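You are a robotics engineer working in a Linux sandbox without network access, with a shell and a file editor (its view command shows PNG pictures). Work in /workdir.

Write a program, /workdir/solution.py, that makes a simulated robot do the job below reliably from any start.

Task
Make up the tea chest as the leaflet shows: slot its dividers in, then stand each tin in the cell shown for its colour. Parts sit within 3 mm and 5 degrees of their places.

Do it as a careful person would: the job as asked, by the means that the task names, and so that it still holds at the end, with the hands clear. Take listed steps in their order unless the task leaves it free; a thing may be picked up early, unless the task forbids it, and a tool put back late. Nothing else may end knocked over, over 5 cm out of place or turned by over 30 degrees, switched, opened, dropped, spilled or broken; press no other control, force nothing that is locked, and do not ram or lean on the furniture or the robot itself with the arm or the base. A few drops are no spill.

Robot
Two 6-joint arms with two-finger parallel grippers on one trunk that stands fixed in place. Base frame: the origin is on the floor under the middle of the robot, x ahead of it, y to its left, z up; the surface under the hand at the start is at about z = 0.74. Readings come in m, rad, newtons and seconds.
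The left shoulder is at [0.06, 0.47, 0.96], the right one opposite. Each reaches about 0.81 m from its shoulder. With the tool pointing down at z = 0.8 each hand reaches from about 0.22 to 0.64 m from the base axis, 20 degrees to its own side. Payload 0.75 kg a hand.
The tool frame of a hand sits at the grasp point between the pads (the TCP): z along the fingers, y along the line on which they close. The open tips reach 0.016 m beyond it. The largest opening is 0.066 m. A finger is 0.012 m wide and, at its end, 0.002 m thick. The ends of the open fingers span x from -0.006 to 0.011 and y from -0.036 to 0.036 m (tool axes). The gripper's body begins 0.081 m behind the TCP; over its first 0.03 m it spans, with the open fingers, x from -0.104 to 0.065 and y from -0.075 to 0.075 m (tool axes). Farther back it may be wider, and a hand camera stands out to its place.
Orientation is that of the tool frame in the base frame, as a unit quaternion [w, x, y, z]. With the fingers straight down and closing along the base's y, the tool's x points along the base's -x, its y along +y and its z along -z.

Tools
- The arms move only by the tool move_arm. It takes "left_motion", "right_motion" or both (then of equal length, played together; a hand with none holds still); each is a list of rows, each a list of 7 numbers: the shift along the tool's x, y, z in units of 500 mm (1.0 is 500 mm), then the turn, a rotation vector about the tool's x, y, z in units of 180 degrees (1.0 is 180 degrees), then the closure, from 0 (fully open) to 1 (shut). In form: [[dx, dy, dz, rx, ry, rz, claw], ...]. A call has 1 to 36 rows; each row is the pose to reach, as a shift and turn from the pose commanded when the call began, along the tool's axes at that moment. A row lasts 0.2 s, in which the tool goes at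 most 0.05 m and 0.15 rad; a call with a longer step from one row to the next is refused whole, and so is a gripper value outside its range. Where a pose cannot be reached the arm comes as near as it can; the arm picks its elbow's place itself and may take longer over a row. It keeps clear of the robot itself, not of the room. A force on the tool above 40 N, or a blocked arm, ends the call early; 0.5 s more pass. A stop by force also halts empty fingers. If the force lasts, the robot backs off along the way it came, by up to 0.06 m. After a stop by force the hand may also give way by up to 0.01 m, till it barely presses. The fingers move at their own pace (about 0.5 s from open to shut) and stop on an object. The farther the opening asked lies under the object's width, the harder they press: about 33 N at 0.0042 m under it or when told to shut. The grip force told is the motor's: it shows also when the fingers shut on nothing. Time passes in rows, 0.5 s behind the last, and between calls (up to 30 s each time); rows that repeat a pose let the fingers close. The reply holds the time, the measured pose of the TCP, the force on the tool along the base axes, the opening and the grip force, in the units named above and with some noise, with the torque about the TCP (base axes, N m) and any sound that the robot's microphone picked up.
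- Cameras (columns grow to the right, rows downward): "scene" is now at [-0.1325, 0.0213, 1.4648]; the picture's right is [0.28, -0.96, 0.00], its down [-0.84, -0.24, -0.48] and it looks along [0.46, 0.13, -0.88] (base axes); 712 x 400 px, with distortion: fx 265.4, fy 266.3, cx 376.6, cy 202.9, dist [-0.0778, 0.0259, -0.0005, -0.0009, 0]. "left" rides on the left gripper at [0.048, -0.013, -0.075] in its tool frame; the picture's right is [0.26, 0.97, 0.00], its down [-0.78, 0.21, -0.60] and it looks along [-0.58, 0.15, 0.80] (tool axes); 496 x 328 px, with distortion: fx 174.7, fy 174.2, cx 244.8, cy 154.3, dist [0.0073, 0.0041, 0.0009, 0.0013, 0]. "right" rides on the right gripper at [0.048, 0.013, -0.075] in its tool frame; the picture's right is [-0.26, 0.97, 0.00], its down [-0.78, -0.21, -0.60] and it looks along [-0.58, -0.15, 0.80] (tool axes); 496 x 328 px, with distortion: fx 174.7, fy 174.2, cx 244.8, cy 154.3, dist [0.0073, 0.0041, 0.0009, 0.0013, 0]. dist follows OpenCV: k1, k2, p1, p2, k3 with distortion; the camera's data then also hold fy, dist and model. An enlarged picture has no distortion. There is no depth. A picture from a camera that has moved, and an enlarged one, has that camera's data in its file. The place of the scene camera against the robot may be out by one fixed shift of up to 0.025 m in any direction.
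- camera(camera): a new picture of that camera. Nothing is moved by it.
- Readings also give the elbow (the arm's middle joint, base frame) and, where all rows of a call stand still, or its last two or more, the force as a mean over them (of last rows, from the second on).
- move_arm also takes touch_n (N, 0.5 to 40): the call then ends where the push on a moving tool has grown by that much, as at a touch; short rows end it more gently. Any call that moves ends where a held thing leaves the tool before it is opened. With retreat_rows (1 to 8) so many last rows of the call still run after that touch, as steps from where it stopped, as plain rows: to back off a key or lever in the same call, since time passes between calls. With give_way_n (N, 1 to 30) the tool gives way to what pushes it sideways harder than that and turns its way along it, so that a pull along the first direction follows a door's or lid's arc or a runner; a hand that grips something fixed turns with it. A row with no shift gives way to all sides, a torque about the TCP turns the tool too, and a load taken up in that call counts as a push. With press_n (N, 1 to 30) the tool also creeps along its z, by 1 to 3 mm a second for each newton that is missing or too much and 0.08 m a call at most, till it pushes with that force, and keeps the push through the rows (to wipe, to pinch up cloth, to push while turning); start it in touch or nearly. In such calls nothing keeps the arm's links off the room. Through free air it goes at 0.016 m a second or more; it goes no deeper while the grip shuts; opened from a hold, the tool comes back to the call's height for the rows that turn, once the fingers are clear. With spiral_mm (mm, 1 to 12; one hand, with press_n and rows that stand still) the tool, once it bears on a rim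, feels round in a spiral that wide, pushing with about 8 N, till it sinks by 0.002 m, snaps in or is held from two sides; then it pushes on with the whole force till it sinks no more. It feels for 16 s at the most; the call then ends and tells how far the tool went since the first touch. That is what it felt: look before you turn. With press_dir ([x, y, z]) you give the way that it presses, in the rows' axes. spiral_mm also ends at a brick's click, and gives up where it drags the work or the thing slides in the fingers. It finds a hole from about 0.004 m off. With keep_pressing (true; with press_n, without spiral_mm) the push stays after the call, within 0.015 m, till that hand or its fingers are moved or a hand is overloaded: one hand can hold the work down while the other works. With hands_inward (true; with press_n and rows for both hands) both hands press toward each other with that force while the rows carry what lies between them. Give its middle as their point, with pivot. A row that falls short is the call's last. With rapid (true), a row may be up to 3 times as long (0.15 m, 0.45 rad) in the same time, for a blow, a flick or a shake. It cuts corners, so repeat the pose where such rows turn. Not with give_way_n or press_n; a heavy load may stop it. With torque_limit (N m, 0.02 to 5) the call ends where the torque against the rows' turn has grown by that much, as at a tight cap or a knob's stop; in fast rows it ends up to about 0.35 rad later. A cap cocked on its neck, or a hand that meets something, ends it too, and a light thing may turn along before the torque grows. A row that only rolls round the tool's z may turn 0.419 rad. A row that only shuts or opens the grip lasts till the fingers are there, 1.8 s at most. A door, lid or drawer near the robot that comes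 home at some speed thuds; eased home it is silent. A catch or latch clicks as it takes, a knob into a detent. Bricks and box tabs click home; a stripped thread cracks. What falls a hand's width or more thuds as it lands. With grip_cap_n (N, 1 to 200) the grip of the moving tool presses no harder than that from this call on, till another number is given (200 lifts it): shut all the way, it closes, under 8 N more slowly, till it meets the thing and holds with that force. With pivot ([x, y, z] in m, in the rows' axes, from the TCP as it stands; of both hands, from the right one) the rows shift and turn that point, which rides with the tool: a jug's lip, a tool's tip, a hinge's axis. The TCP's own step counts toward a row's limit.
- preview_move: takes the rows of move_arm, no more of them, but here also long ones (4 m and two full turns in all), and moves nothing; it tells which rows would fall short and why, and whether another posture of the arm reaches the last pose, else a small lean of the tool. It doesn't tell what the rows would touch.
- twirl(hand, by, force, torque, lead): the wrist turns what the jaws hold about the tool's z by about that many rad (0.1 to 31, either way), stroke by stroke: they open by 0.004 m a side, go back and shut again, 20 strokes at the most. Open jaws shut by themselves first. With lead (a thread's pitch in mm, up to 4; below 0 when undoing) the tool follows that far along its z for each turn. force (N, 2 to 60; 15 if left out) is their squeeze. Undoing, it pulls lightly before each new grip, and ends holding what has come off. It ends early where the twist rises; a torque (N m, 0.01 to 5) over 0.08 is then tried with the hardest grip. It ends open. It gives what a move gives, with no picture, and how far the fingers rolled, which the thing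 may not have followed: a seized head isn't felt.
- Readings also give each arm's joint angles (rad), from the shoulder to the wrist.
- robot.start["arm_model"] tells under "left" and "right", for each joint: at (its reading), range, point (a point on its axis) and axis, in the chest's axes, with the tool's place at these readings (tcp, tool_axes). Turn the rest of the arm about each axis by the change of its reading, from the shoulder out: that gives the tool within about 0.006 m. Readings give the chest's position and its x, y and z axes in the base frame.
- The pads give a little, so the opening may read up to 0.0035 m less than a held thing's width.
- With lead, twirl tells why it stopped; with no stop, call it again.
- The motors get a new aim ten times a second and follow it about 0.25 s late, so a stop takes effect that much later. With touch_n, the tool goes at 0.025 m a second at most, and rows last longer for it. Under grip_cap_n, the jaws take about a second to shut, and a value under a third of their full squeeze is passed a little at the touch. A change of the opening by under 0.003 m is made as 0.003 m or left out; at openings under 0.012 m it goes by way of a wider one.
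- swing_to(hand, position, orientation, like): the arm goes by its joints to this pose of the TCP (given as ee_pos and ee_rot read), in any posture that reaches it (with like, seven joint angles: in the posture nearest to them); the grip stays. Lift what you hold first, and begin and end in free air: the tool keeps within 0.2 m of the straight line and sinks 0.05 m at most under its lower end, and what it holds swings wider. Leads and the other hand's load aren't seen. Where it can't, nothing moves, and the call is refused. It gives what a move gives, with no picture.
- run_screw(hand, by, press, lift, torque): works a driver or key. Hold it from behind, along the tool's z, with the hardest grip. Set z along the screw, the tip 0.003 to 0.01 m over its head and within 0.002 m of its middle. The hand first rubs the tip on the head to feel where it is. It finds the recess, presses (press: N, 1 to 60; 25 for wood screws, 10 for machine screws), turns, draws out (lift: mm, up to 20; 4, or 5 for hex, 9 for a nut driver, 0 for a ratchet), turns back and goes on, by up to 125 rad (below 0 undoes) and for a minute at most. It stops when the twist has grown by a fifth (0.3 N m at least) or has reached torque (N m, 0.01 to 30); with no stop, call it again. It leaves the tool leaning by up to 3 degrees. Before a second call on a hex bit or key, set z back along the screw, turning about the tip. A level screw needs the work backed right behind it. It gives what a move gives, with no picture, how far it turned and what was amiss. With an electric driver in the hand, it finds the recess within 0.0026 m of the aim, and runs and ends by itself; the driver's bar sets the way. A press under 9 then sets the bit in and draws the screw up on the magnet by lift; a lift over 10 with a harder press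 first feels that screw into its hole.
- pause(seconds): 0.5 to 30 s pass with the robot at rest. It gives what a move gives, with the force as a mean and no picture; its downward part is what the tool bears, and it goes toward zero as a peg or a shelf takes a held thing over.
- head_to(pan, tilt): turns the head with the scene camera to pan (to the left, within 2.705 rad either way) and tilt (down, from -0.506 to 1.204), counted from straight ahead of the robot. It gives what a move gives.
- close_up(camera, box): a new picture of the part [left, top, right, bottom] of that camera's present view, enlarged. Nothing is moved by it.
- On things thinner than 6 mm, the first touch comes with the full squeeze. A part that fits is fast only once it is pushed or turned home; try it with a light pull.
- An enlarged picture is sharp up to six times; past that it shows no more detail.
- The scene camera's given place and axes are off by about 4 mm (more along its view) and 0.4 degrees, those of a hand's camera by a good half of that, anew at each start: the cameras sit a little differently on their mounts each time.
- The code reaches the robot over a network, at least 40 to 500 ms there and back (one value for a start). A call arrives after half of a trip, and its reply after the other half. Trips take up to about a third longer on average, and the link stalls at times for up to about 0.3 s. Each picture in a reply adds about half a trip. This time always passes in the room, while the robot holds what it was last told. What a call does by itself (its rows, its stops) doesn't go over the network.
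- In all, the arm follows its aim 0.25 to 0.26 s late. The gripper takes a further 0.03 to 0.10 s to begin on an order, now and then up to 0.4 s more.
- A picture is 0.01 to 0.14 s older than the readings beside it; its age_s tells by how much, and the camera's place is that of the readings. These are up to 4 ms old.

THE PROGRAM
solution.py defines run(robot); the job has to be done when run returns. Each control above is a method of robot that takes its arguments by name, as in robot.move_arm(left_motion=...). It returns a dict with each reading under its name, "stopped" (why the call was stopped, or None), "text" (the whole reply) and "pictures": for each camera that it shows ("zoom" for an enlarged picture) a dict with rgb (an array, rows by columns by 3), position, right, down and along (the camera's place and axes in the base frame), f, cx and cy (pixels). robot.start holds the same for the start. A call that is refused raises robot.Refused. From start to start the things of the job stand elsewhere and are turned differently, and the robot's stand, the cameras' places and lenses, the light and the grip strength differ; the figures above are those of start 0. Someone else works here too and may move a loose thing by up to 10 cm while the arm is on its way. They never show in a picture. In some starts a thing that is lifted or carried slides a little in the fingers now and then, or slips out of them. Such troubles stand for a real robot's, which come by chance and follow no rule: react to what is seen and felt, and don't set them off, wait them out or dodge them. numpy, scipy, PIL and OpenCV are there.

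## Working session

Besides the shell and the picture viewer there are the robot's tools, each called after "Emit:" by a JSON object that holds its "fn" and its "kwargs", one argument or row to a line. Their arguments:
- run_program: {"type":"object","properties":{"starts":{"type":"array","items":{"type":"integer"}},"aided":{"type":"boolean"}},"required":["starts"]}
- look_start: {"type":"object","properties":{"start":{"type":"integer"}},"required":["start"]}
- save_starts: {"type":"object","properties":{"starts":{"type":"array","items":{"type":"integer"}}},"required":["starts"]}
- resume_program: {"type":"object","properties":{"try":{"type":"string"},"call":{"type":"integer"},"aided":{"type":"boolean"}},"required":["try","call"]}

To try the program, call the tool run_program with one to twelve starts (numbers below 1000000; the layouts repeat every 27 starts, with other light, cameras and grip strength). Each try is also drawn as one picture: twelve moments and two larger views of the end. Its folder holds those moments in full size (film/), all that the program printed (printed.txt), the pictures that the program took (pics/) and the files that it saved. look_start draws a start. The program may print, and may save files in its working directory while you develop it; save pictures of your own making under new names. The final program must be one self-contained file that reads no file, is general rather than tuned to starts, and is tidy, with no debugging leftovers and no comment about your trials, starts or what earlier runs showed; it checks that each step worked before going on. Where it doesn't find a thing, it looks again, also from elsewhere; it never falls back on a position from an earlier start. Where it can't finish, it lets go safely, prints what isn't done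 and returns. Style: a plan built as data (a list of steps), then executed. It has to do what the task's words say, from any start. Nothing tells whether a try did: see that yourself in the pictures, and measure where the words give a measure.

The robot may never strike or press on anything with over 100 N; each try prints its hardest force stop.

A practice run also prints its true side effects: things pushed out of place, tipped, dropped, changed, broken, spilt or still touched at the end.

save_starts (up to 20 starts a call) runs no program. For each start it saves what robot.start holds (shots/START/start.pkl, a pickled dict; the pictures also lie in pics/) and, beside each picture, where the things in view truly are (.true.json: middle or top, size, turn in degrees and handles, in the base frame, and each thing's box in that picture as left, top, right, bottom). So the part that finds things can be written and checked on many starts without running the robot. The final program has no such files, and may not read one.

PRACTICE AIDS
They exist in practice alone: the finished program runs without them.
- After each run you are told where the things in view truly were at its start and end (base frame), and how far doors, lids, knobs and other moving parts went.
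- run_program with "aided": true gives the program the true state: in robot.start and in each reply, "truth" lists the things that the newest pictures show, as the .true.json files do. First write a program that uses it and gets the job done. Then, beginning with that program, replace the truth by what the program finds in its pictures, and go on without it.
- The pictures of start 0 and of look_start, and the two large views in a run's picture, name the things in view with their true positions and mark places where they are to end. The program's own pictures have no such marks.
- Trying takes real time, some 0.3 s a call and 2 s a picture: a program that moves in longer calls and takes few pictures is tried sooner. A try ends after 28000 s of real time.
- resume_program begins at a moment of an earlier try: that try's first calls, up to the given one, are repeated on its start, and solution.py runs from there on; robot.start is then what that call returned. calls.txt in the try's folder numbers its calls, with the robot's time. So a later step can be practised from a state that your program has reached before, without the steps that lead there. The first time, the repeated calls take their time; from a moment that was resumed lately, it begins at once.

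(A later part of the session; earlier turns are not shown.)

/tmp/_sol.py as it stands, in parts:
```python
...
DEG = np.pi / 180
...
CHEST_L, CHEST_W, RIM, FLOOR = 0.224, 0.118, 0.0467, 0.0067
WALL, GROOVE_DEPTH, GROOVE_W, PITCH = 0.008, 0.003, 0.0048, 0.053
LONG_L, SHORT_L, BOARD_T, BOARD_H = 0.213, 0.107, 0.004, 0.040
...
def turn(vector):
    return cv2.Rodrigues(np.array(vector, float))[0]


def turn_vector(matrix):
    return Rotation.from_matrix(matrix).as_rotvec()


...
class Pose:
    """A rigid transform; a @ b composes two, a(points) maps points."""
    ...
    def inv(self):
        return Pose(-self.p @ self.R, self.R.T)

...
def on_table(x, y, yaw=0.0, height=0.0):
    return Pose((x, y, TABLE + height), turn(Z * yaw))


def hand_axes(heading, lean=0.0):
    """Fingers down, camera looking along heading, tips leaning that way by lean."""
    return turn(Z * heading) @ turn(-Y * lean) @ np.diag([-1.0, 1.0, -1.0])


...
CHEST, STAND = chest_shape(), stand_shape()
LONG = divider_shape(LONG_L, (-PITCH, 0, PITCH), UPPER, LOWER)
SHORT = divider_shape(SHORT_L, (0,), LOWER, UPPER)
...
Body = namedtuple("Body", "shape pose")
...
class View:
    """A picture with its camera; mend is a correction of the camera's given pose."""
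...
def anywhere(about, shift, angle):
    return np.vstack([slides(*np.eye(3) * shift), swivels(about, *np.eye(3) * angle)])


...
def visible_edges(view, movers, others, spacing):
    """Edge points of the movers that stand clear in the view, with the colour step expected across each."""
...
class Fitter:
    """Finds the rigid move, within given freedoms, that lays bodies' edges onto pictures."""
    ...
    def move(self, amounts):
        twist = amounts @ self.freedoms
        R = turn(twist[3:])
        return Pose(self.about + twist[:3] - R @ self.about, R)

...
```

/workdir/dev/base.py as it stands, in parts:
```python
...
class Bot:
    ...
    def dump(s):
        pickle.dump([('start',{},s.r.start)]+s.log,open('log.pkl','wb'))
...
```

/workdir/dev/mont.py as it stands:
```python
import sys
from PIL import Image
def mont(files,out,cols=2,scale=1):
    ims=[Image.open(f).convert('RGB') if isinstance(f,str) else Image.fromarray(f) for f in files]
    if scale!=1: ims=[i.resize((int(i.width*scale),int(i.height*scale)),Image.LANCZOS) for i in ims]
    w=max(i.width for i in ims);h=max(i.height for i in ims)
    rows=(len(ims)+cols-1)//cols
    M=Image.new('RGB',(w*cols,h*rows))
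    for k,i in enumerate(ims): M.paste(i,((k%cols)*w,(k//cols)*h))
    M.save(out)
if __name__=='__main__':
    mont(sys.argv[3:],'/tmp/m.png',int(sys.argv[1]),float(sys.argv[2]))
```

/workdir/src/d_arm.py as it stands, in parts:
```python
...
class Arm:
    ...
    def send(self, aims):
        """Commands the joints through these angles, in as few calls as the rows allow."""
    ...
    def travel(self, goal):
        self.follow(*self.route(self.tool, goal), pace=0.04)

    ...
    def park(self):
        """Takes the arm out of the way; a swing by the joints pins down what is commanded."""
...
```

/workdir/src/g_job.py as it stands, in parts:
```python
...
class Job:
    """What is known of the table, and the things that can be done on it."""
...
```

View /tmp/m.png

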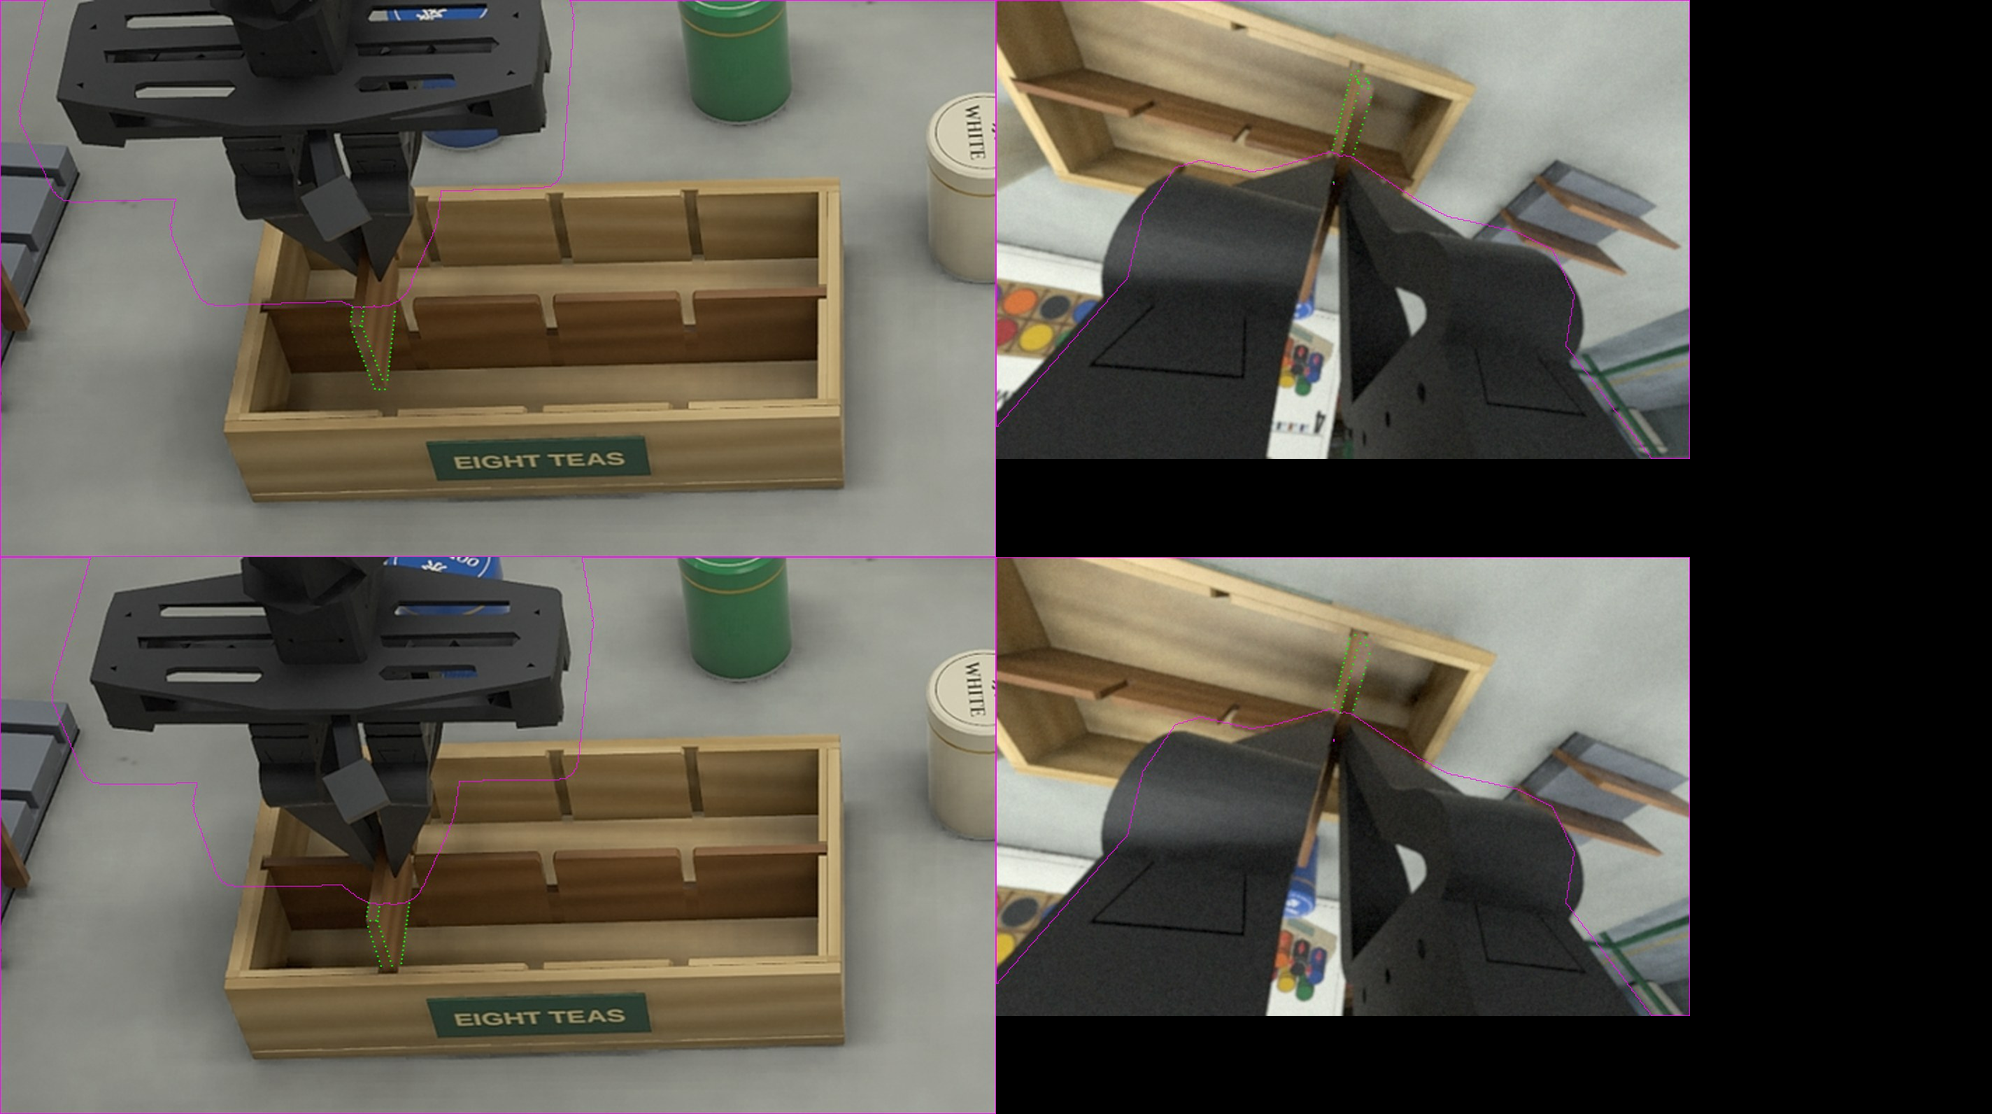

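```bash
cd /workdir/runs/011_start2; ls pics | tail -8; ls film; python - <<'E'
import cv2,glob
fs=sorted(glob.glob('pics/*.png'))
print(fs[-4:])
a=cv2.imread(fs[-1]); b=cv2.imread(fs[-2])
print(a.shape,b.shape)
A=cv2.resize(a[200:340,220:360],None,fx=6,fy=6,interpolation=cv2.INTER_CUBIC)
B=cv2.resize(b[20:160,190:330],None,fx=6,fy=6,interpolation=cv2.INTER_CUBIC)
import numpy as np
cv2.imwrite('/tmp/m.png',(255*(np.hstack([A,B])/255)**.7).astype('uint8'))
E
tail -8 calls.txt | cut -c1-300
```

```text
089_left.json
089_left.png
090_zoom.json
090_zoom.png
100_left.json
100_left.png
101_zoom.json
101_zoom.png
00_0s.png
01_6s.png
02_17s.png
03_33s.png
04_51s.png
05_63s.png
06_77s.png
07_95s.png
08_107s.png
09_129s.png
10_148s.png
11_160s.png
['pics/089_left.png', 'pics/090_zoom.png', 'pics/100_left.png', 'pics/101_zoom.png']
(398, 712, 3) (328, 496, 3)
75 146.6 s move_arm
76 148.4 s move_arm
77 149.9 s move_arm
78 154.7 s move_arm
79 154.8 s camera
80 155.1 s close_up
81 157.5 s move_arm
82 160.3 s move_arm
```

View /tmp/m.png

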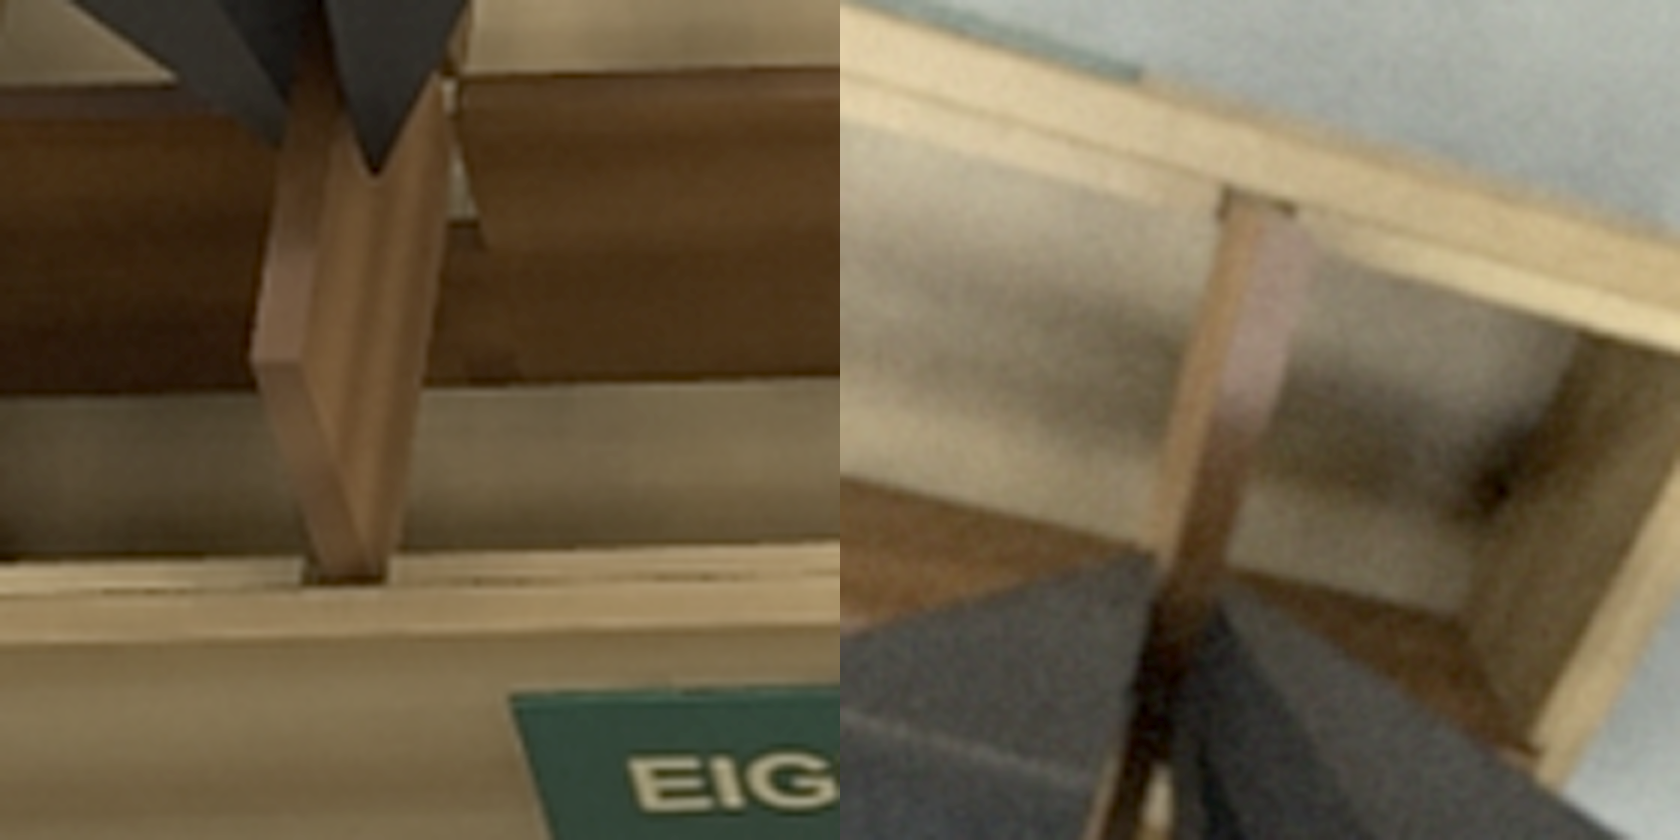

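View /workdir/runs/011_start2/film.png

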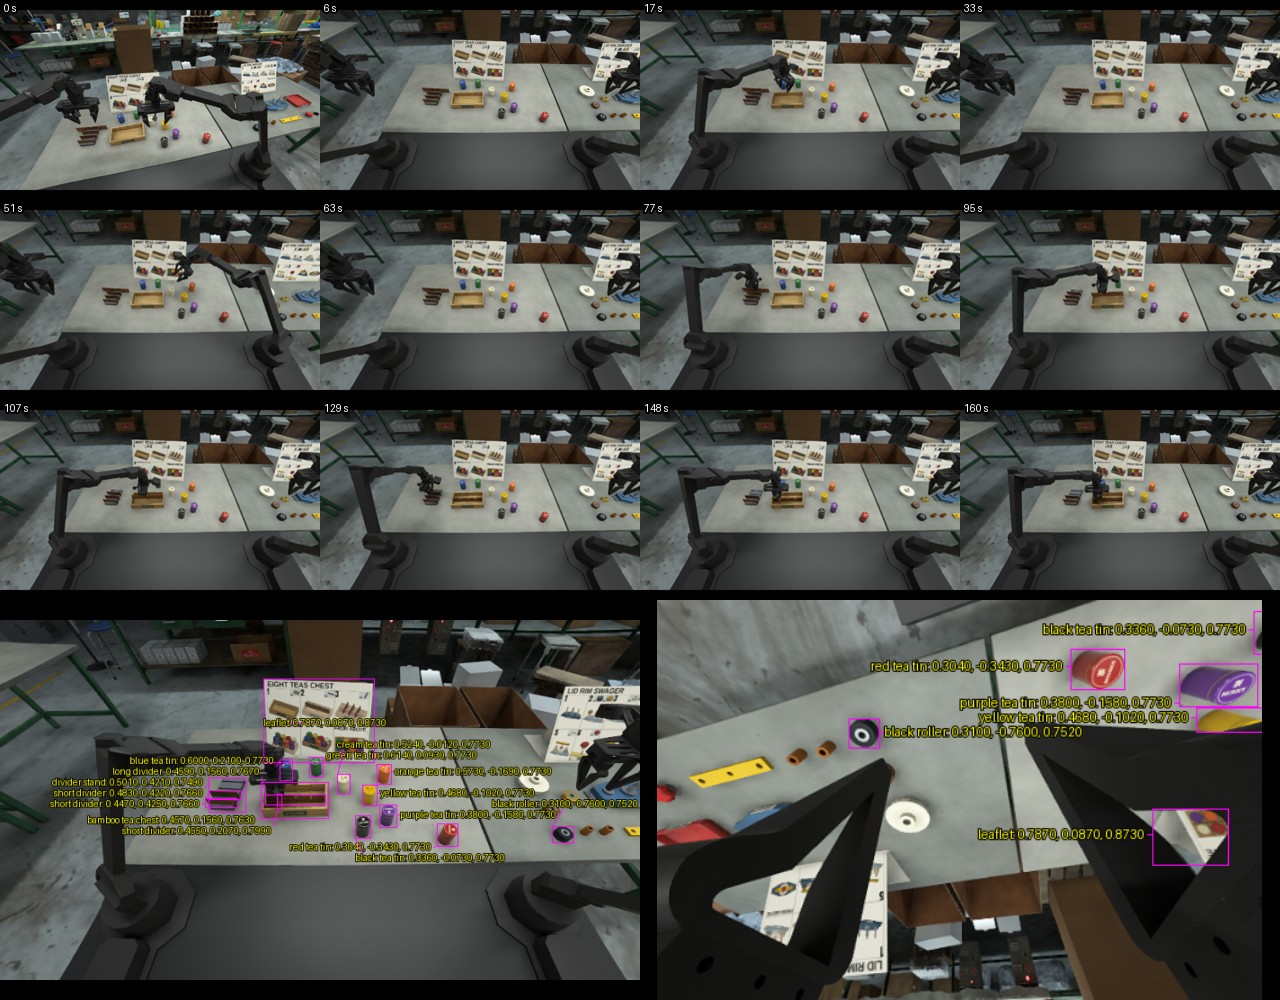

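```bash
cd /workdir; cp solution.py /tmp/sol_bak.py; cat > solution.py <<'E'
import pickle
def run(robot):
    r=robot.close_up(camera='scene',box=[245,160,365,228])
    r2=robot.camera(camera='left')
    f=open('t.txt','w'); print(r.get('truth'),file=f)
    robot.move_arm(left_motion=[[0,0,0,0,0,0,0.6]]*2+[[0,0,-0.04,0,0,0,0.6],[0,0,-0.1,0,0,0,0.6],[0,0,-0.18,0,0,0,0.6],[0,0,-0.25,0,0,0,0.6]])
    r=robot.close_up(camera='scene',box=[245,160,365,228])
    r2=robot.camera(camera='left')
    print(r.get('truth'),file=f)
E
```

```text
(no output)
```

Emit:
{"fn": "resume_program", "kwargs": {
  "try": "011_start2",
  "call": 82,
  "aided": true
}}

```text
start 2: the program ran to its end; ended at 163 s after 5 calls; force stops 0; side effects: none; picture: runs/012_start2/film.png
truly, at the start (base frame, m): bamboo tea chest middle [0.457, 0.156, 0.763], turned -89.0 degrees; long divider middle [0.555, 0.416, 0.766], turned -95.0 degrees; short divider middle [0.447, 0.425, 0.766], turned -95.0 degrees; short divider middle [0.483, 0.422, 0.766], turned -95.0 degrees; short divider middle [0.519, 0.419, 0.766], turned -95.0 degrees; green tea tin middle [0.614, 0.093, 0.773], turned 137.0 degrees; yellow tea tin middle [0.468, -0.102, 0.773], turned -39.0 degrees; red tea tin middle [0.304, -0.343, 0.773], turned 166.0 degrees; cream tea tin middle [0.524, -0.012, 0.773], turned -176.0 degrees; blue tea tin middle [0.6, 0.21, 0.773], turned 63.0 degrees; black tea tin middle [0.336, -0.073, 0.773], turned -80.0 degrees; orange tea tin middle [0.573, -0.169, 0.773], turned -25.0 degrees; purple tea tin middle [0.38, -0.158, 0.773], turned 89.0 degrees; divider stand middle [0.501, 0.421, 0.749], turned -95.0 degrees
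truly, at the end (base frame, m): bamboo tea chest middle [0.457, 0.156, 0.763], turned -89.0 degrees; long divider middle [0.458, 0.156, 0.767], turned 91.0 degrees; short divider middle [0.447, 0.425, 0.766], turned -95.0 degrees; short divider middle [0.483, 0.422, 0.766], turned -95.0 degrees; short divider middle [0.455, 0.207, 0.799], turned 0.0 degrees; green tea tin middle [0.614, 0.093, 0.773], turned 137.0 degrees; yellow tea tin middle [0.468, -0.102, 0.773], turned -39.0 degrees; red tea tin middle [0.304, -0.343, 0.773], turned 166.0 degrees; cream tea tin middle [0.524, -0.012, 0.773], turned -176.0 degrees; blue tea tin middle [0.6, 0.21, 0.773], turned 63.0 degrees; black tea tin middle [0.336, -0.073, 0.773], turned -80.0 degrees; orange tea tin middle [0.573, -0.169, 0.773], turned -25.0 degrees; purple tea tin middle [0.38, -0.158, 0.773], turned 89.0 degrees; divider stand middle [0.501, 0.421, 0.749], turned -95.0 degrees; leaflet middle [0.787, 0.087, 0.873], turned -96.0 degrees; black roller middle [0.31, -0.76, 0.752], turned -90.0 degrees
```

```bash
cd /workdir/runs/012_start2; ls pics; python ../../dev/mont.py 2 1.3 pics/*.png; python - <<'E'
import ast
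for l in open('t.txt'):
    t=ast.literal_eval(l)
    for o in t or []:
        if 'divider' in str(o) or 'chest' in str(o): print(o)
E
```

```text
106_zoom.json
106_zoom.png
107_left.json
107_left.png
109_zoom.json
109_zoom.png
110_left.json
110_left.png
{'name': 'bamboo tea chest', 'centre': [0.457, 0.156, 0.763], 'size': [0.224, 0.119, 0.047], 'yaw': -89.0, 'tilt': 0, 'foot_top_z': [0.74, 0.787]}
{'name': 'long divider', 'centre': [0.459, 0.156, 0.767], 'size': [0.213, 0.004, 0.04], 'yaw': 91.0, 'tilt': 0, 'foot_top_z': [0.747, 0.787]}
{'name': 'short divider', 'centre': [0.447, 0.425, 0.766], 'size': [0.107, 0.004, 0.04], 'yaw': -95.0, 'tilt': 0, 'foot_top_z': [0.746, 0.786]}
{'name': 'short divider', 'centre': [0.483, 0.422, 0.766], 'size': [0.107, 0.004, 0.04], 'yaw': -95.0, 'tilt': 0, 'foot_top_z': [0.746, 0.786]}
{'name': 'short divider', 'centre': [0.455, 0.207, 0.799], 'size': [0.107, 0.004, 0.04], 'yaw': 0.0, 'tilt': 9, 'foot_top_z': [0.77, 0.827]}
{'name': 'divider stand', 'centre': [0.501, 0.421, 0.749], 'size': [0.09, 0.14, 0.018], 'yaw': -95.0, 'tilt': 0, 'foot_top_z': [0.74, 0.758]}
{'name': 'bamboo tea chest', 'centre': [0.457, 0.156, 0.763], 'size': [0.224, 0.119, 0.047], 'yaw': -89.0, 'tilt': 0, 'foot_top_z': [0.74, 0.787]}
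{'name': 'long divider', 'centre': [0.458, 0.156, 0.767], 'size': [0.213, 0.004, 0.04], 'yaw': 91.0, 'tilt': 0, 'foot_top_z': [0.747, 0.787]}
{'name': 'short divider', 'centre': [0.447, 0.425, 0.766], 'size': [0.107, 0.004, 0.04], 'yaw': -95.0, 'tilt': 0, 'foot_top_z': [0.746, 0.786]}
{'name': 'short divider', 'centre': [0.483, 0.422, 0.766], 'size': [0.107, 0.004, 0.04], 'yaw': -95.0, 'tilt': 0, 'foot_top_z': [0.746, 0.786]}
{'name': 'short divider', 'centre': [0.455, 0.207, 0.799], 'size': [0.107, 0.004, 0.04], 'yaw': 0.0, 'tilt': 9, 'foot_top_z': [0.77, 0.827]}
{'name': 'divider stand', 'centre': [0.501, 0.421, 0.749], 'size': [0.09, 0.14, 0.018], 'yaw': -95.0, 'tilt': 0, 'foot_top_z': [0.74, 0.758]}
```

View /tmp/m.png

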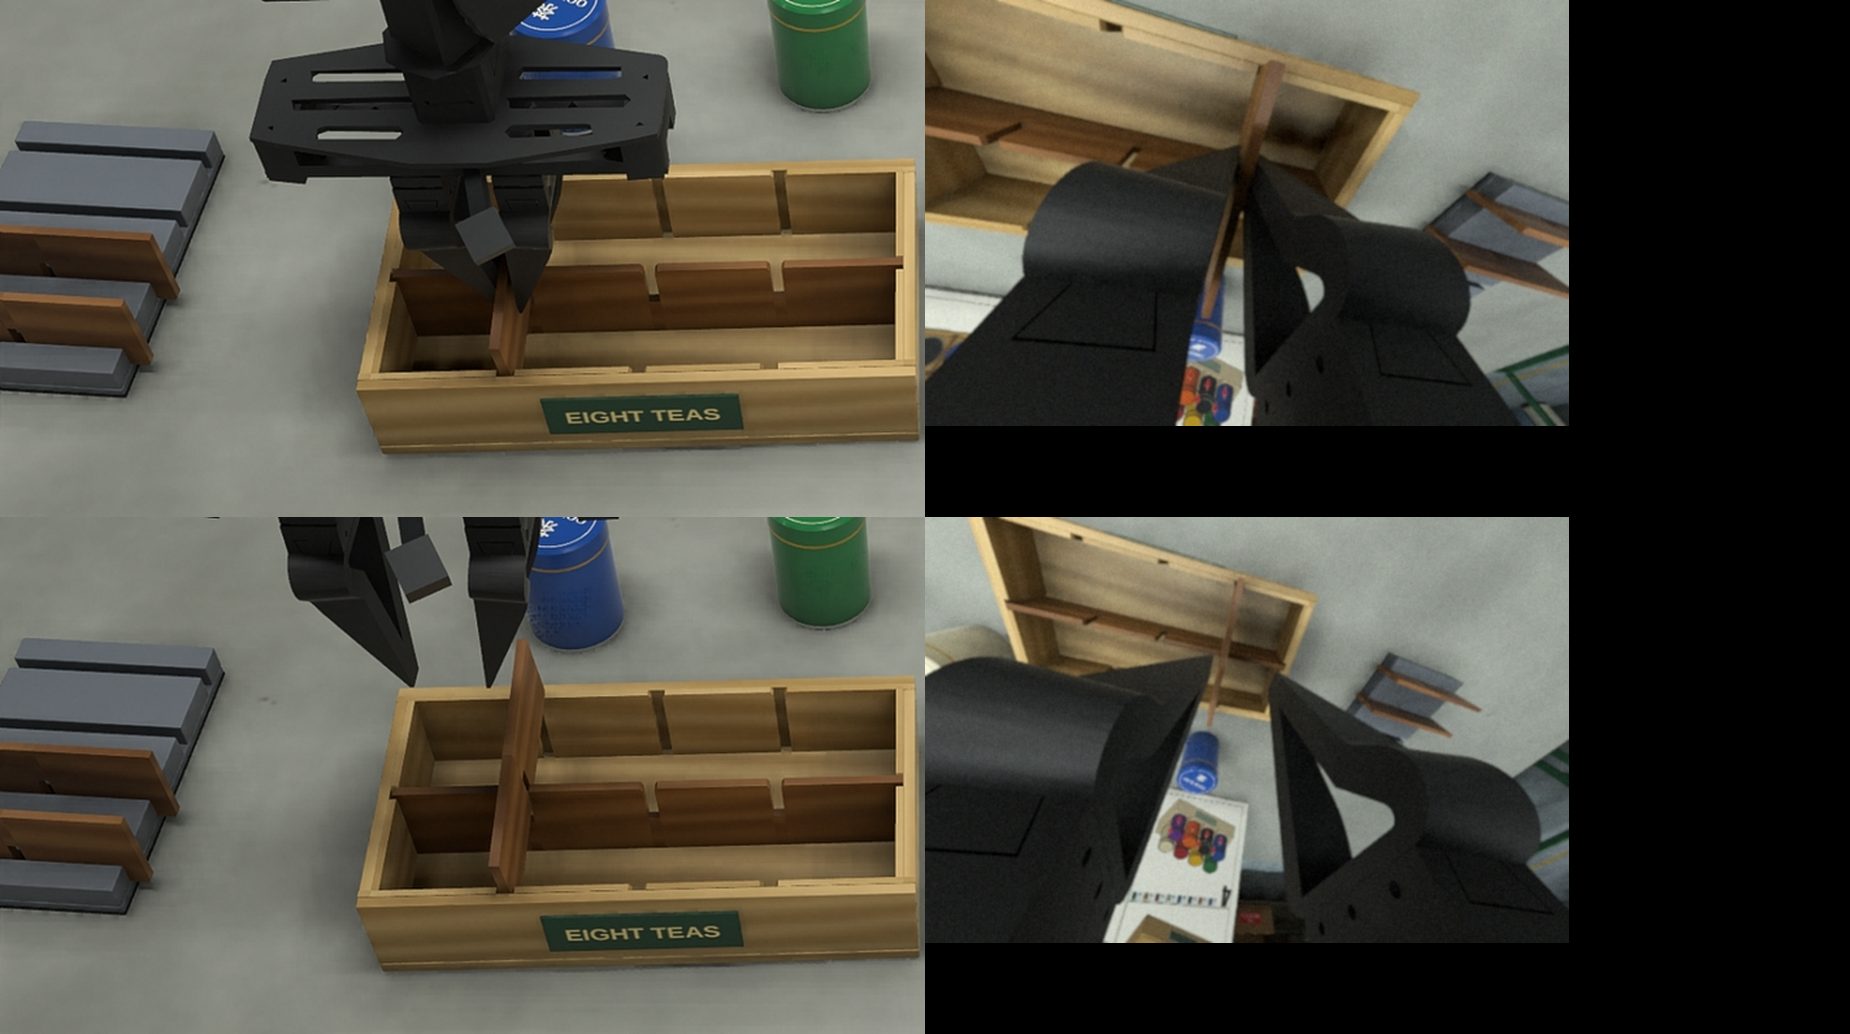

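```bash
cd /workdir; cp /tmp/sol_bak.py solution.py; cat dev/dbg.py; cat runs/012_start2/pics/109_zoom.json; cat > /tmp/a.py <<'E'
import sys; sys.path.insert(0,'dev')
from dbg import *
import json
from PIL import Image
def load(p):
    d=json.load(open(p+'.json')); d['rgb']=np.array(Image.open(p+'.png').convert('RGB')); return View(d)
v=load('runs/012_start2/pics/109_zoom')
ch=on_table(0.451,0.152,-89*DEG,0.014)
LB=lambda c:Body(LONG,c@Pose(Z*FLOOR))
f=Fitter([v],[Body(CHEST,ch),LB(ch)],anywhere(ch.p,0.008,1*DEG)).run(); ch=f.move@ch; print(f.score,f.count,ch.p,turn_vector(ch.R)/DEG)
pl=Pose((-PITCH,0,FLOOR),turn(Z*np.pi/2))
s=ch@pl@Pose((-0.000,0,0.032),turn(-Y*9*DEG))
f=Fitter([v],[Body(SHORT,s)],anywhere(s.p,0.002,2*DEG),[Body(CHEST,ch),LB(ch)]).run(); s=f.move@s; print(f.score,f.count,np.sqrt(np.diag(f.spread))*1e3)
r=(ch@pl).inv()@s; print(r.p*1e3,turn_vector(r.R)/DEG, r([(-SHORT_L/2,0,0),(SHORT_L/2,0,0)])*1e3)
im=cv2.resize(v.rgb,None,fx=4,fy=4,interpolation=cv2.INTER_CUBIC)
for u in visible_edges(v,[Body(SHORT,s),Body(CHEST,ch),LB(ch)],[],3.0)[1]: cv2.circle(im,(int((u[0]+.5)*4),int((u[1]+.5)*4)),1,(0,255,0),-1)
Image.fromarray(im[300:1300,1300:2300]).save('/tmp/m.png')
E
python /tmp/a.py
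```

```text
import sys,glob,pickle,json,os
import numpy as np, cv2
sys.path.insert(0,'/workdir/dev')
from mont import mont
np.set_printoptions(precision=2,suppress=True,linewidth=200)
_src=''.join(open(f).read() for f in sorted(glob.glob('/workdir/src/*.py')))
open('/tmp/_sol.py','w').write(_src)
exec(compile(_src,'/tmp/_sol.py','exec'))
def qpose(r,h):
    q=r[h+'_ee_rot']; return Pose(r[h+'_ee_pos'],Rotation.from_quat([q[1],q[2],q[3],q[0]]).as_matrix())
def overlay(v,movers,others=(),sc=2,im=None,col=(0,255,0),gamma=1):
    if im is None:
        im=(255*(cv2.resize(v.rgb,None,fx=sc,fy=sc,interpolation=cv2.INTER_CUBIC)/255)**gamma).astype(np.uint8)
        cs,_=cv2.findContours(cv2.resize(v.clear,None,fx=sc,fy=sc,interpolation=cv2.INTER_NEAREST),cv2.RETR_LIST,cv2.CHAIN_APPROX_NONE)
        cv2.drawContours(im,cs,-1,(255,0,255),1)
    if len(movers):
        for u in visible_edges(v,movers,others,3.0)[1]:
            cv2.circle(im,(int(((u[0]+.5)*sc-.5)*8),int(((u[1]+.5)*sc-.5)*8)),6,col,-1,cv2.LINE_AA,3)
    return im

def truth_bodies(truth):
    out={}
    k=0
    for t in truth:
        n=t['name'];c=t['centre'];y=t['yaw']*DEG
        if 'chest' in n: out['chest']=Body(CHEST,on_table(*c[:2],y))
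        elif 'stand' in n: out['stand']=Body(STAND,on_table(*c[:2],y))
        elif 'long' in n: out['long']=Body(LONG,on_table(*c[:2],y,c[2]-.76))
        elif 'short' in n: out[f'short{k}']=Body(SHORT,on_table(*c[:2],y,c[2]-.76));k+=1
        elif 'tin' in n and n.split()[0] in TINS: out[n.split()[0]]=Body(TINS[n.split()[0]],on_table(*c[:2]))
    return out
{"position": [-0.1153, 0.0, 1.4792], "right": [0.0007, -1.0, 0.0], "down": [-0.7847, -0.0005, -0.6198], "along": [0.6198, 0.0004, -0.7847], "f": 1622.9, "cx": 775.6, "cy": 250.7, "age_s": 0.04}0.7527121679703933 1247 [0.45 0.15 0.75] [  0.22  -0.49 -88.25]
0.6118560000377578 174 [1.3  0.44 1.43 3.87 7.35 2.1 ]
[ 0.8  -1.86 32.58] [-0.11 -9.22 -1.37] [[-52.    -0.6   24.  ]
 [ 53.59  -3.13  41.15]]
```

View /tmp/m.png

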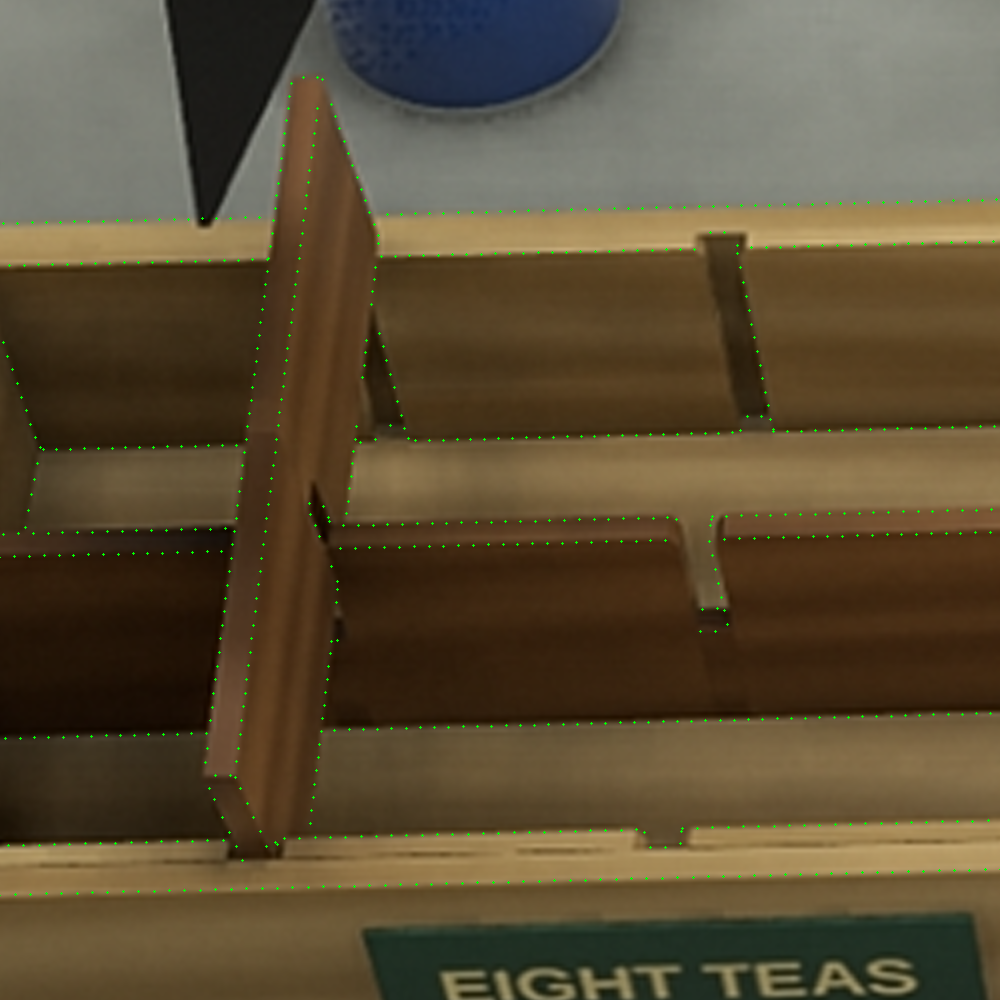

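```bash
cd /workdir; cat > /tmp/a.py <<'E'
import sys; sys.path.insert(0,'dev')
from dbg import *
np.set_printoptions(precision=1,linewidth=220,formatter={'float':lambda x:'%6.1f'%x})
L,M=pickle.load(open('runs/011_start2/log2.pkl','rb'))
for side,q0,path,aim,q,free,held,l0 in M:
    if side!='left': continue
    last=path[-1]-(path[-2] if len(path)>1 else q0)
    print('F' if free else 'c', 'n%2d'%len(path),'tot',np.clip((path[-1]-q0)*1e3,-99,99),'got',np.clip((q-q0)*1e3,-99,99),'lead',(aim-q)*1e3)
E
python /tmp/a.py
```

```text
F n23 tot [  99.0   99.0  -99.0   99.0  -99.0  -99.0] got [  99.0   99.0  -99.0   99.0  -99.0  -99.0] lead [   6.9   -5.2  -18.6    5.0   -4.2   -8.0]
F n19 tot [  99.0   99.0  -99.0  -99.0   99.0   99.0] got [  99.0   99.0  -99.0  -99.0   99.0   99.0] lead [   6.5   -8.7  -19.8   -3.2    0.1   11.9]
F n20 tot [  99.0  -99.0   99.0  -99.0  -99.0   99.0] got [  99.0  -99.0   99.0  -99.0  -99.0   99.0] lead [   6.7  -28.7   -0.7   -5.0   -2.2    4.8]
F n22 tot [ -99.0  -99.0   99.0   99.0  -99.0  -99.0] got [ -99.0  -99.0   99.0   99.0  -99.0  -99.0] lead [  -4.0  -19.2    0.6   -5.2   -7.1    2.3]
F n24 tot [ -99.0  -99.0  -99.0  -68.9   99.0  -99.0] got [ -99.0  -99.0  -99.0  -73.8   99.0  -99.0] lead [  -7.9    1.5  -22.5    0.8    7.2   -5.4]
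F n28 tot [  99.0   99.0  -99.0    6.0  -99.0   99.0] got [  99.0   99.0  -99.0    4.2  -99.0   99.0] lead [   6.1   -6.6  -22.2   -0.4    6.5    6.2]
F n 4 tot [  -3.5   44.1   37.8    6.8  -92.4   24.5] got [  -2.7   43.5   45.3    4.7  -99.0   24.2] lead [  -7.5   -3.9   -5.8    0.8    1.5    6.7]
F n 4 tot [  -0.8   36.2    1.7    2.3  -37.9    0.0] got [  -1.2   39.6    0.0    1.0  -36.8    0.2] lead [  -6.3   -7.5   -1.5    1.2   -2.4    6.4]
c n 6 tot [  -0.0  -35.8   -8.7   -0.1   44.5    0.2] got [  -1.6  -18.7  -17.1    2.9   51.2    0.8] lead [  -4.4  -38.3  -13.1   -1.9   -0.8    0.4]
F n 6 tot [  -0.0  -99.0  -58.2   -0.5   99.0    1.1] got [  -0.2  -84.5  -63.2   -4.9   99.0    0.2] lead [  -4.2  -37.9  -16.4    3.0    1.4    7.3]
F n56 tot [  99.0  -23.1   16.8   -5.0  -31.0  -99.0] got [  99.0  -23.0   20.8   -5.6  -30.1  -99.0] lead [   7.1   -6.4  -22.4   -1.2    2.3   -9.4]
F n 2 tot [ -11.9   12.6   47.8   33.9  -88.1  -32.4] got [ -12.2   15.6   42.7   31.0  -80.8  -34.0] lead [  -6.6   -9.3    2.7    3.2   -9.3   -5.5]
F n 4 tot [  -5.0    8.7   28.6   -0.3  -44.4   -7.8] got [  -4.5   11.9   26.5   -2.4  -44.4   -8.1] lead [  -7.3  -11.3    2.8    3.3   -6.3   -5.9]
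F n 1 tot [   0.0    0.0    0.0    0.6    1.0    1.6] got [  -1.0   -0.3    7.1    3.4    1.6    1.4] lead [  -6.2  -11.1   -4.3   -0.1    2.0    6.9]
F n 1 tot [   0.0    0.0   -9.7   -0.4    3.6   -1.8] got [  -1.5    0.9  -16.7    0.6   10.0   -2.5] lead [  -4.7  -11.9  -13.7   -0.7   -4.0   -5.2]
F n 1 tot [   0.0    0.0    5.1    2.3   -3.9   -2.1] got [   0.8    1.0    4.5   -2.1   -5.7    0.0] lead [  -5.5  -12.9    2.5    6.5   -4.6   -7.9]
F n 1 tot [   0.0    0.0    0.0    2.7    2.0   -0.6] got [  -0.8    0.5   10.2    1.3   -2.5   -0.3] lead [  -4.7  -13.4   -7.7    4.7    5.0   -7.7]
c n 3 tot [   1.9    7.5    3.6   -0.8  -22.7    1.0] got [   3.1    3.3   11.4    0.6  -30.9    0.3] lead [   4.9   -5.8   -5.7    4.1    2.3   -7.9]
c n 3 tot [  -5.1   -0.2    0.4   -1.2    4.5   -3.4] got [  -4.1    1.5    2.1    0.2   -1.3   -8.5] lead [  -7.8   -7.3   -7.8   -3.6    7.6   -1.3]
c n11 tot [  14.0   26.1  -29.4  -35.9   28.3   36.7] got [  13.7   25.1  -30.6  -32.6   29.5   37.2] lead [   7.1   -9.1  -15.3   -5.5    0.6    6.3]
c n 6 tot [ -10.2   17.7   33.4   26.0  -69.6  -27.0] got [ -11.3   15.5   38.4   26.8  -76.0  -29.1] lead [  -5.8   -7.8   -3.0    3.1    0.6   -4.3]
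c n 6 tot [   1.0   33.2    1.9   -0.1  -31.6    0.9] got [  -0.4   28.9    5.2    0.8  -32.1    0.6] lead [   8.2   -5.7   -2.1    2.3   -5.2   -4.9]
c n 6 tot [  -0.0  -45.1  -11.2   -1.1   56.4    2.0] got [   3.5  -39.5  -12.8   -2.9   58.2    1.9] lead [   4.5  -36.8  -15.0   -0.4    0.0    6.2]
F n 3 tot [  -0.0  -49.1  -22.3   -1.1   71.4    2.2] got [  -1.1  -43.1  -23.1    1.3   74.6    2.8] lead [   5.6  -37.3  -15.8   -4.5   -1.3    5.5]
F n12 tot [ -99.0  -99.0   99.0  -22.7  -47.4  -99.0] got [ -99.0  -99.0   99.0  -21.8  -46.0  -99.0] lead [  -1.3  -10.9  -12.9   -3.8   -1.5   -2.0]
F n 5 tot [   5.8   56.1   37.6   -6.1  -87.6   12.3] got [   7.4   53.1   40.8   -9.1  -93.7   13.6] lead [   5.2   -7.5   -1.1   -0.3    0.3    4.8]
F n 5 tot [  -1.6   42.0    5.6    2.8  -41.7   -0.9] got [   0.5   38.7    8.1    4.1  -47.0    1.7] lead [  -5.3   -5.5   -2.4    2.0    3.2    3.1]
F n 1 tot [   0.0    0.0    0.0   -6.9    3.4    2.9] got [  -0.8    1.4    1.1   -8.9   -0.7    4.6] lead [  -4.5   -6.8   -3.5   -0.5    3.2    3.7]
F n 1 tot [   0.0    0.0    0.0    4.2    0.9   -3.9] got [  -0.5    0.9   -0.8    9.2    1.0   -7.6] lead [  -4.0   -7.7   -2.6   -1.7    2.2   -0.1]
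c n 6 tot [   0.0  -39.1   -8.7    0.2   47.8   -0.3] got [   0.6  -35.2  -14.8   -3.9   55.8    0.8] lead [  -4.4  -38.7   -8.1    2.2   -7.7   -0.7]
F n 6 tot [   0.0  -99.0  -52.9    0.8   99.0   -1.5] got [  -0.3  -99.0  -48.0   -1.4   99.0    2.3] lead [  -4.1  -33.8  -19.1    3.5    4.2   -5.9]
F n25 tot [  99.0   -3.3    2.9    7.1   -0.3   99.0] got [  99.0   -4.2    8.4    9.4   -4.1   99.0] lead [   4.8   -5.8  -22.6   -0.8    6.5    9.0]
F n 2 tot [  20.8   -4.1   86.7  -56.9  -99.0   56.4] got [  20.0   -8.0   88.9  -50.5  -99.0   53.4] lead [   6.2  -29.5   -2.7   -7.7   -1.9   10.3]
F n 4 tot [   6.5   25.5    3.1  -18.7  -23.8    8.4] got [   5.2   24.6    5.0  -19.5  -22.9   10.6] lead [   7.1   -5.3   -3.7   -4.3   -1.6    6.9]
F n 1 tot [   0.0    0.0    0.0    3.6   -3.5   -4.8] got [   0.3    1.2    1.6    0.2   -5.6    0.4] lead [   6.8   -6.5   -5.3    3.6    0.8   -8.8]
F n 1 tot [   0.0    0.0    0.0    2.5   -1.3   -4.2] got [   2.0    0.8    0.9    1.4   -0.1   -0.8] lead [   4.8   -7.2   -6.2    2.3   -1.8   -8.6]
F n 1 tot [   0.0    0.0   -6.0   -3.1    6.9    0.4] got [  -0.4    0.1   -8.0   -6.4    9.9  -11.2] lead [   5.3   -7.3  -18.4   -1.3    1.9    2.6]
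F n 1 tot [   0.0    0.0    0.0    4.4    0.1   10.3] got [  -0.0    0.4   -0.3    1.1   -1.1   17.4] lead [   5.3   -7.7  -18.1    4.9    2.9    0.7]
c n 5 tot [  -0.6   12.9   10.2    3.4  -24.8   -6.3] got [   0.5   12.9    9.9    1.7  -24.2  -15.6] lead [   4.8   -5.6   -2.1    3.5   -1.5    3.2]
c n 3 tot [   2.1   -5.1    9.6    1.2   -4.4   13.1] got [   0.8   -4.5    7.3   -0.2   -5.5    9.1] lead [   7.3  -33.5   -0.1    4.0    0.1    7.5]
c n20 tot [ -23.2   49.1  -67.5   59.1   79.0  -55.1] got [ -22.9   42.4  -62.3   58.4   75.1  -62.9] lead [  -4.4    1.1  -25.0    3.3    7.1    1.7]
c n 6 tot [  -7.5   38.9   -6.6   16.9  -18.0  -18.6] got [  -5.4   18.6   -4.4   15.7    0.1  -22.4] lead [  -6.2   14.7  -22.0    3.7  -19.1   -2.4]
c n 9 tot [  -2.2   53.1    5.5    1.3  -58.6    3.6] got [  -5.2   24.7    0.9   -2.6  -36.0   -0.4] lead [  -0.1   22.8    2.2    6.3  -23.5    7.5]
```

```bash
cd /workdir; cat build.sh
cat > dev/t2.py <<'E'
def run(robot):
    import pickle
    job = Job(robot); log = []
    for arm in job.arms: arm.park()
    arm = job.arms[0]
    arm.travel(Pose((0.43, 0.2, 0.90), hand_axes(-0.5)))
    base = arm.aim.copy()
    def go(tag, aims):
        arm.send([base + np.array(a) * 1e-3 * np.ones(6) for a in aims]); log.append((tag, (arm.aim - base) * 1e3, (arm.q - base) * 1e3))
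    for a in list(range(0, 50, 2)) + list(range(50, -50, -2)) + list(range(-50, 51, 2)): go('ramp', [a])
    for n in (1, 2, 4, 8):
        for rep in range(3):
            go(f'dn{n}', list(np.linspace(50, -10, n + 1)[1:])); go(f'up{n}', list(np.linspace(-10, 50, n + 1)[1:]))
    for s in (6, 10, 15, 20, 30):
        for rep in range(2):
            go('back', [-40]); go('pre', [-20, 0])
            for k in range(1, 4): go(f'step{s}', [k * s])
    pickle.dump((base, log), open('id.pkl', 'wb'))
E
./build.sh dev/t2.py
```

```text
#!/bin/sh
# build.sh [extra files]: concatenates src/*.py (and dev overrides) into solution.py
cd /workdir
python - "$@" <<'P'
import glob,sys
parts=[open(f).read().strip('\n') for f in sorted(glob.glob('src/*.py'))+sys.argv[1:]]
open('solution.py','w').write('\n\n\n'.join(parts)+'\n')
P
```

Emit:
{"fn": "run_program", "kwargs": {
  "starts": [2],
  "aided": true
}}

```text
start 2: the program crashed; ended at 111 s after 130 calls; force stops 0; side effects: none; picture: runs/013_start2/film.png
truly, at the start (base frame, m): bamboo tea chest middle [0.457, 0.156, 0.763], turned -89.0 degrees; long divider middle [0.555, 0.416, 0.766], turned -95.0 degrees; short divider middle [0.447, 0.425, 0.766], turned -95.0 degrees; short divider middle [0.483, 0.422, 0.766], turned -95.0 degrees; short divider middle [0.519, 0.419, 0.766], turned -95.0 degrees; green tea tin middle [0.614, 0.093, 0.773], turned 137.0 degrees; yellow tea tin middle [0.468, -0.102, 0.773], turned -39.0 degrees; red tea tin middle [0.304, -0.343, 0.773], turned 166.0 degrees; cream tea tin middle [0.524, -0.012, 0.773], turned -176.0 degrees; blue tea tin middle [0.6, 0.21, 0.773], turned 63.0 degrees; black tea tin middle [0.336, -0.073, 0.773], turned -80.0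 degrees; orange tea tin middle [0.573, -0.169, 0.773], turned -25.0 degrees; purple tea tin middle [0.38, -0.158, 0.773], turned 89.0 degrees; divider stand middle [0.501, 0.421, 0.749], turned -95.0 degrees
truly, at the end (base frame, m): bamboo tea chest middle [0.457, 0.156, 0.763], turned -89.0 degrees; long divider middle [0.555, 0.416, 0.766], turned -95.0 degrees; short divider middle [0.447, 0.425, 0.766], turned -95.0 degrees; short divider middle [0.483, 0.422, 0.766], turned -95.0 degrees; short divider middle [0.519, 0.419, 0.766], turned -95.0 degrees; green tea tin middle [0.614, 0.093, 0.773], turned 137.0 degrees; yellow tea tin middle [0.468, -0.102, 0.773], turned -39.0 degrees; red tea tin middle [0.304, -0.343, 0.773], turned 166.0 degrees; cream tea tin middle [0.524, -0.012, 0.773], turned -176.0 degrees; blue tea tin middle [0.6, 0.21, 0.773], turned 63.0 degrees; black tea tin middle [0.336, -0.073, 0.773], turned -80.0 degrees; orange tea tin middle [0.573, -0.169, 0.773], turned -25.0 degrees; purple tea tin middle [0.38, -0.158, 0.773], turned 89.0 degrees; divider stand middle [0.501, 0.421, 0.749], turned -95.0 degrees; black roller middle [0.31, -0.76, 0.752], turned -90.0 degrees; leaflet middle [0.787, 0.087, 0.873], turned -96.0 degrees
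Traceback (most recent call last):
  File "solution.py", line 1353, in run
    go(f'dn{n}', list(np.linspace(50, -10, n + 1)[1:])); go(f'up{n}', list(np.linspace(-10, 50, n + 1)[1:]))
    ~~^^^^^^^^^^^^^^^^^^^^^^^^^^^^^^^^^^^^^^^^^^^^^^^^^
  File "solution.py", line 1349, in go
    arm.send([base + np.array(a) * 1e-3 * np.ones(6) for a in aims]); log.append((tag, (arm.aim - base) * 1e3, (arm.q - base) * 1e3))
    ~~~~~~~~^^^^^^^^^^^^^^^^^^^^^^^^^^^^^^^^^^^^^^^^^^^^^^^^^^^^^^^^
  File "solution.py", line 647, in send
    reply = self.robot.move_arm(**{self.side + "_motion": np.array(rows).tolist()})
Refused: row 1 steps farther than a row can; nothing moved
```

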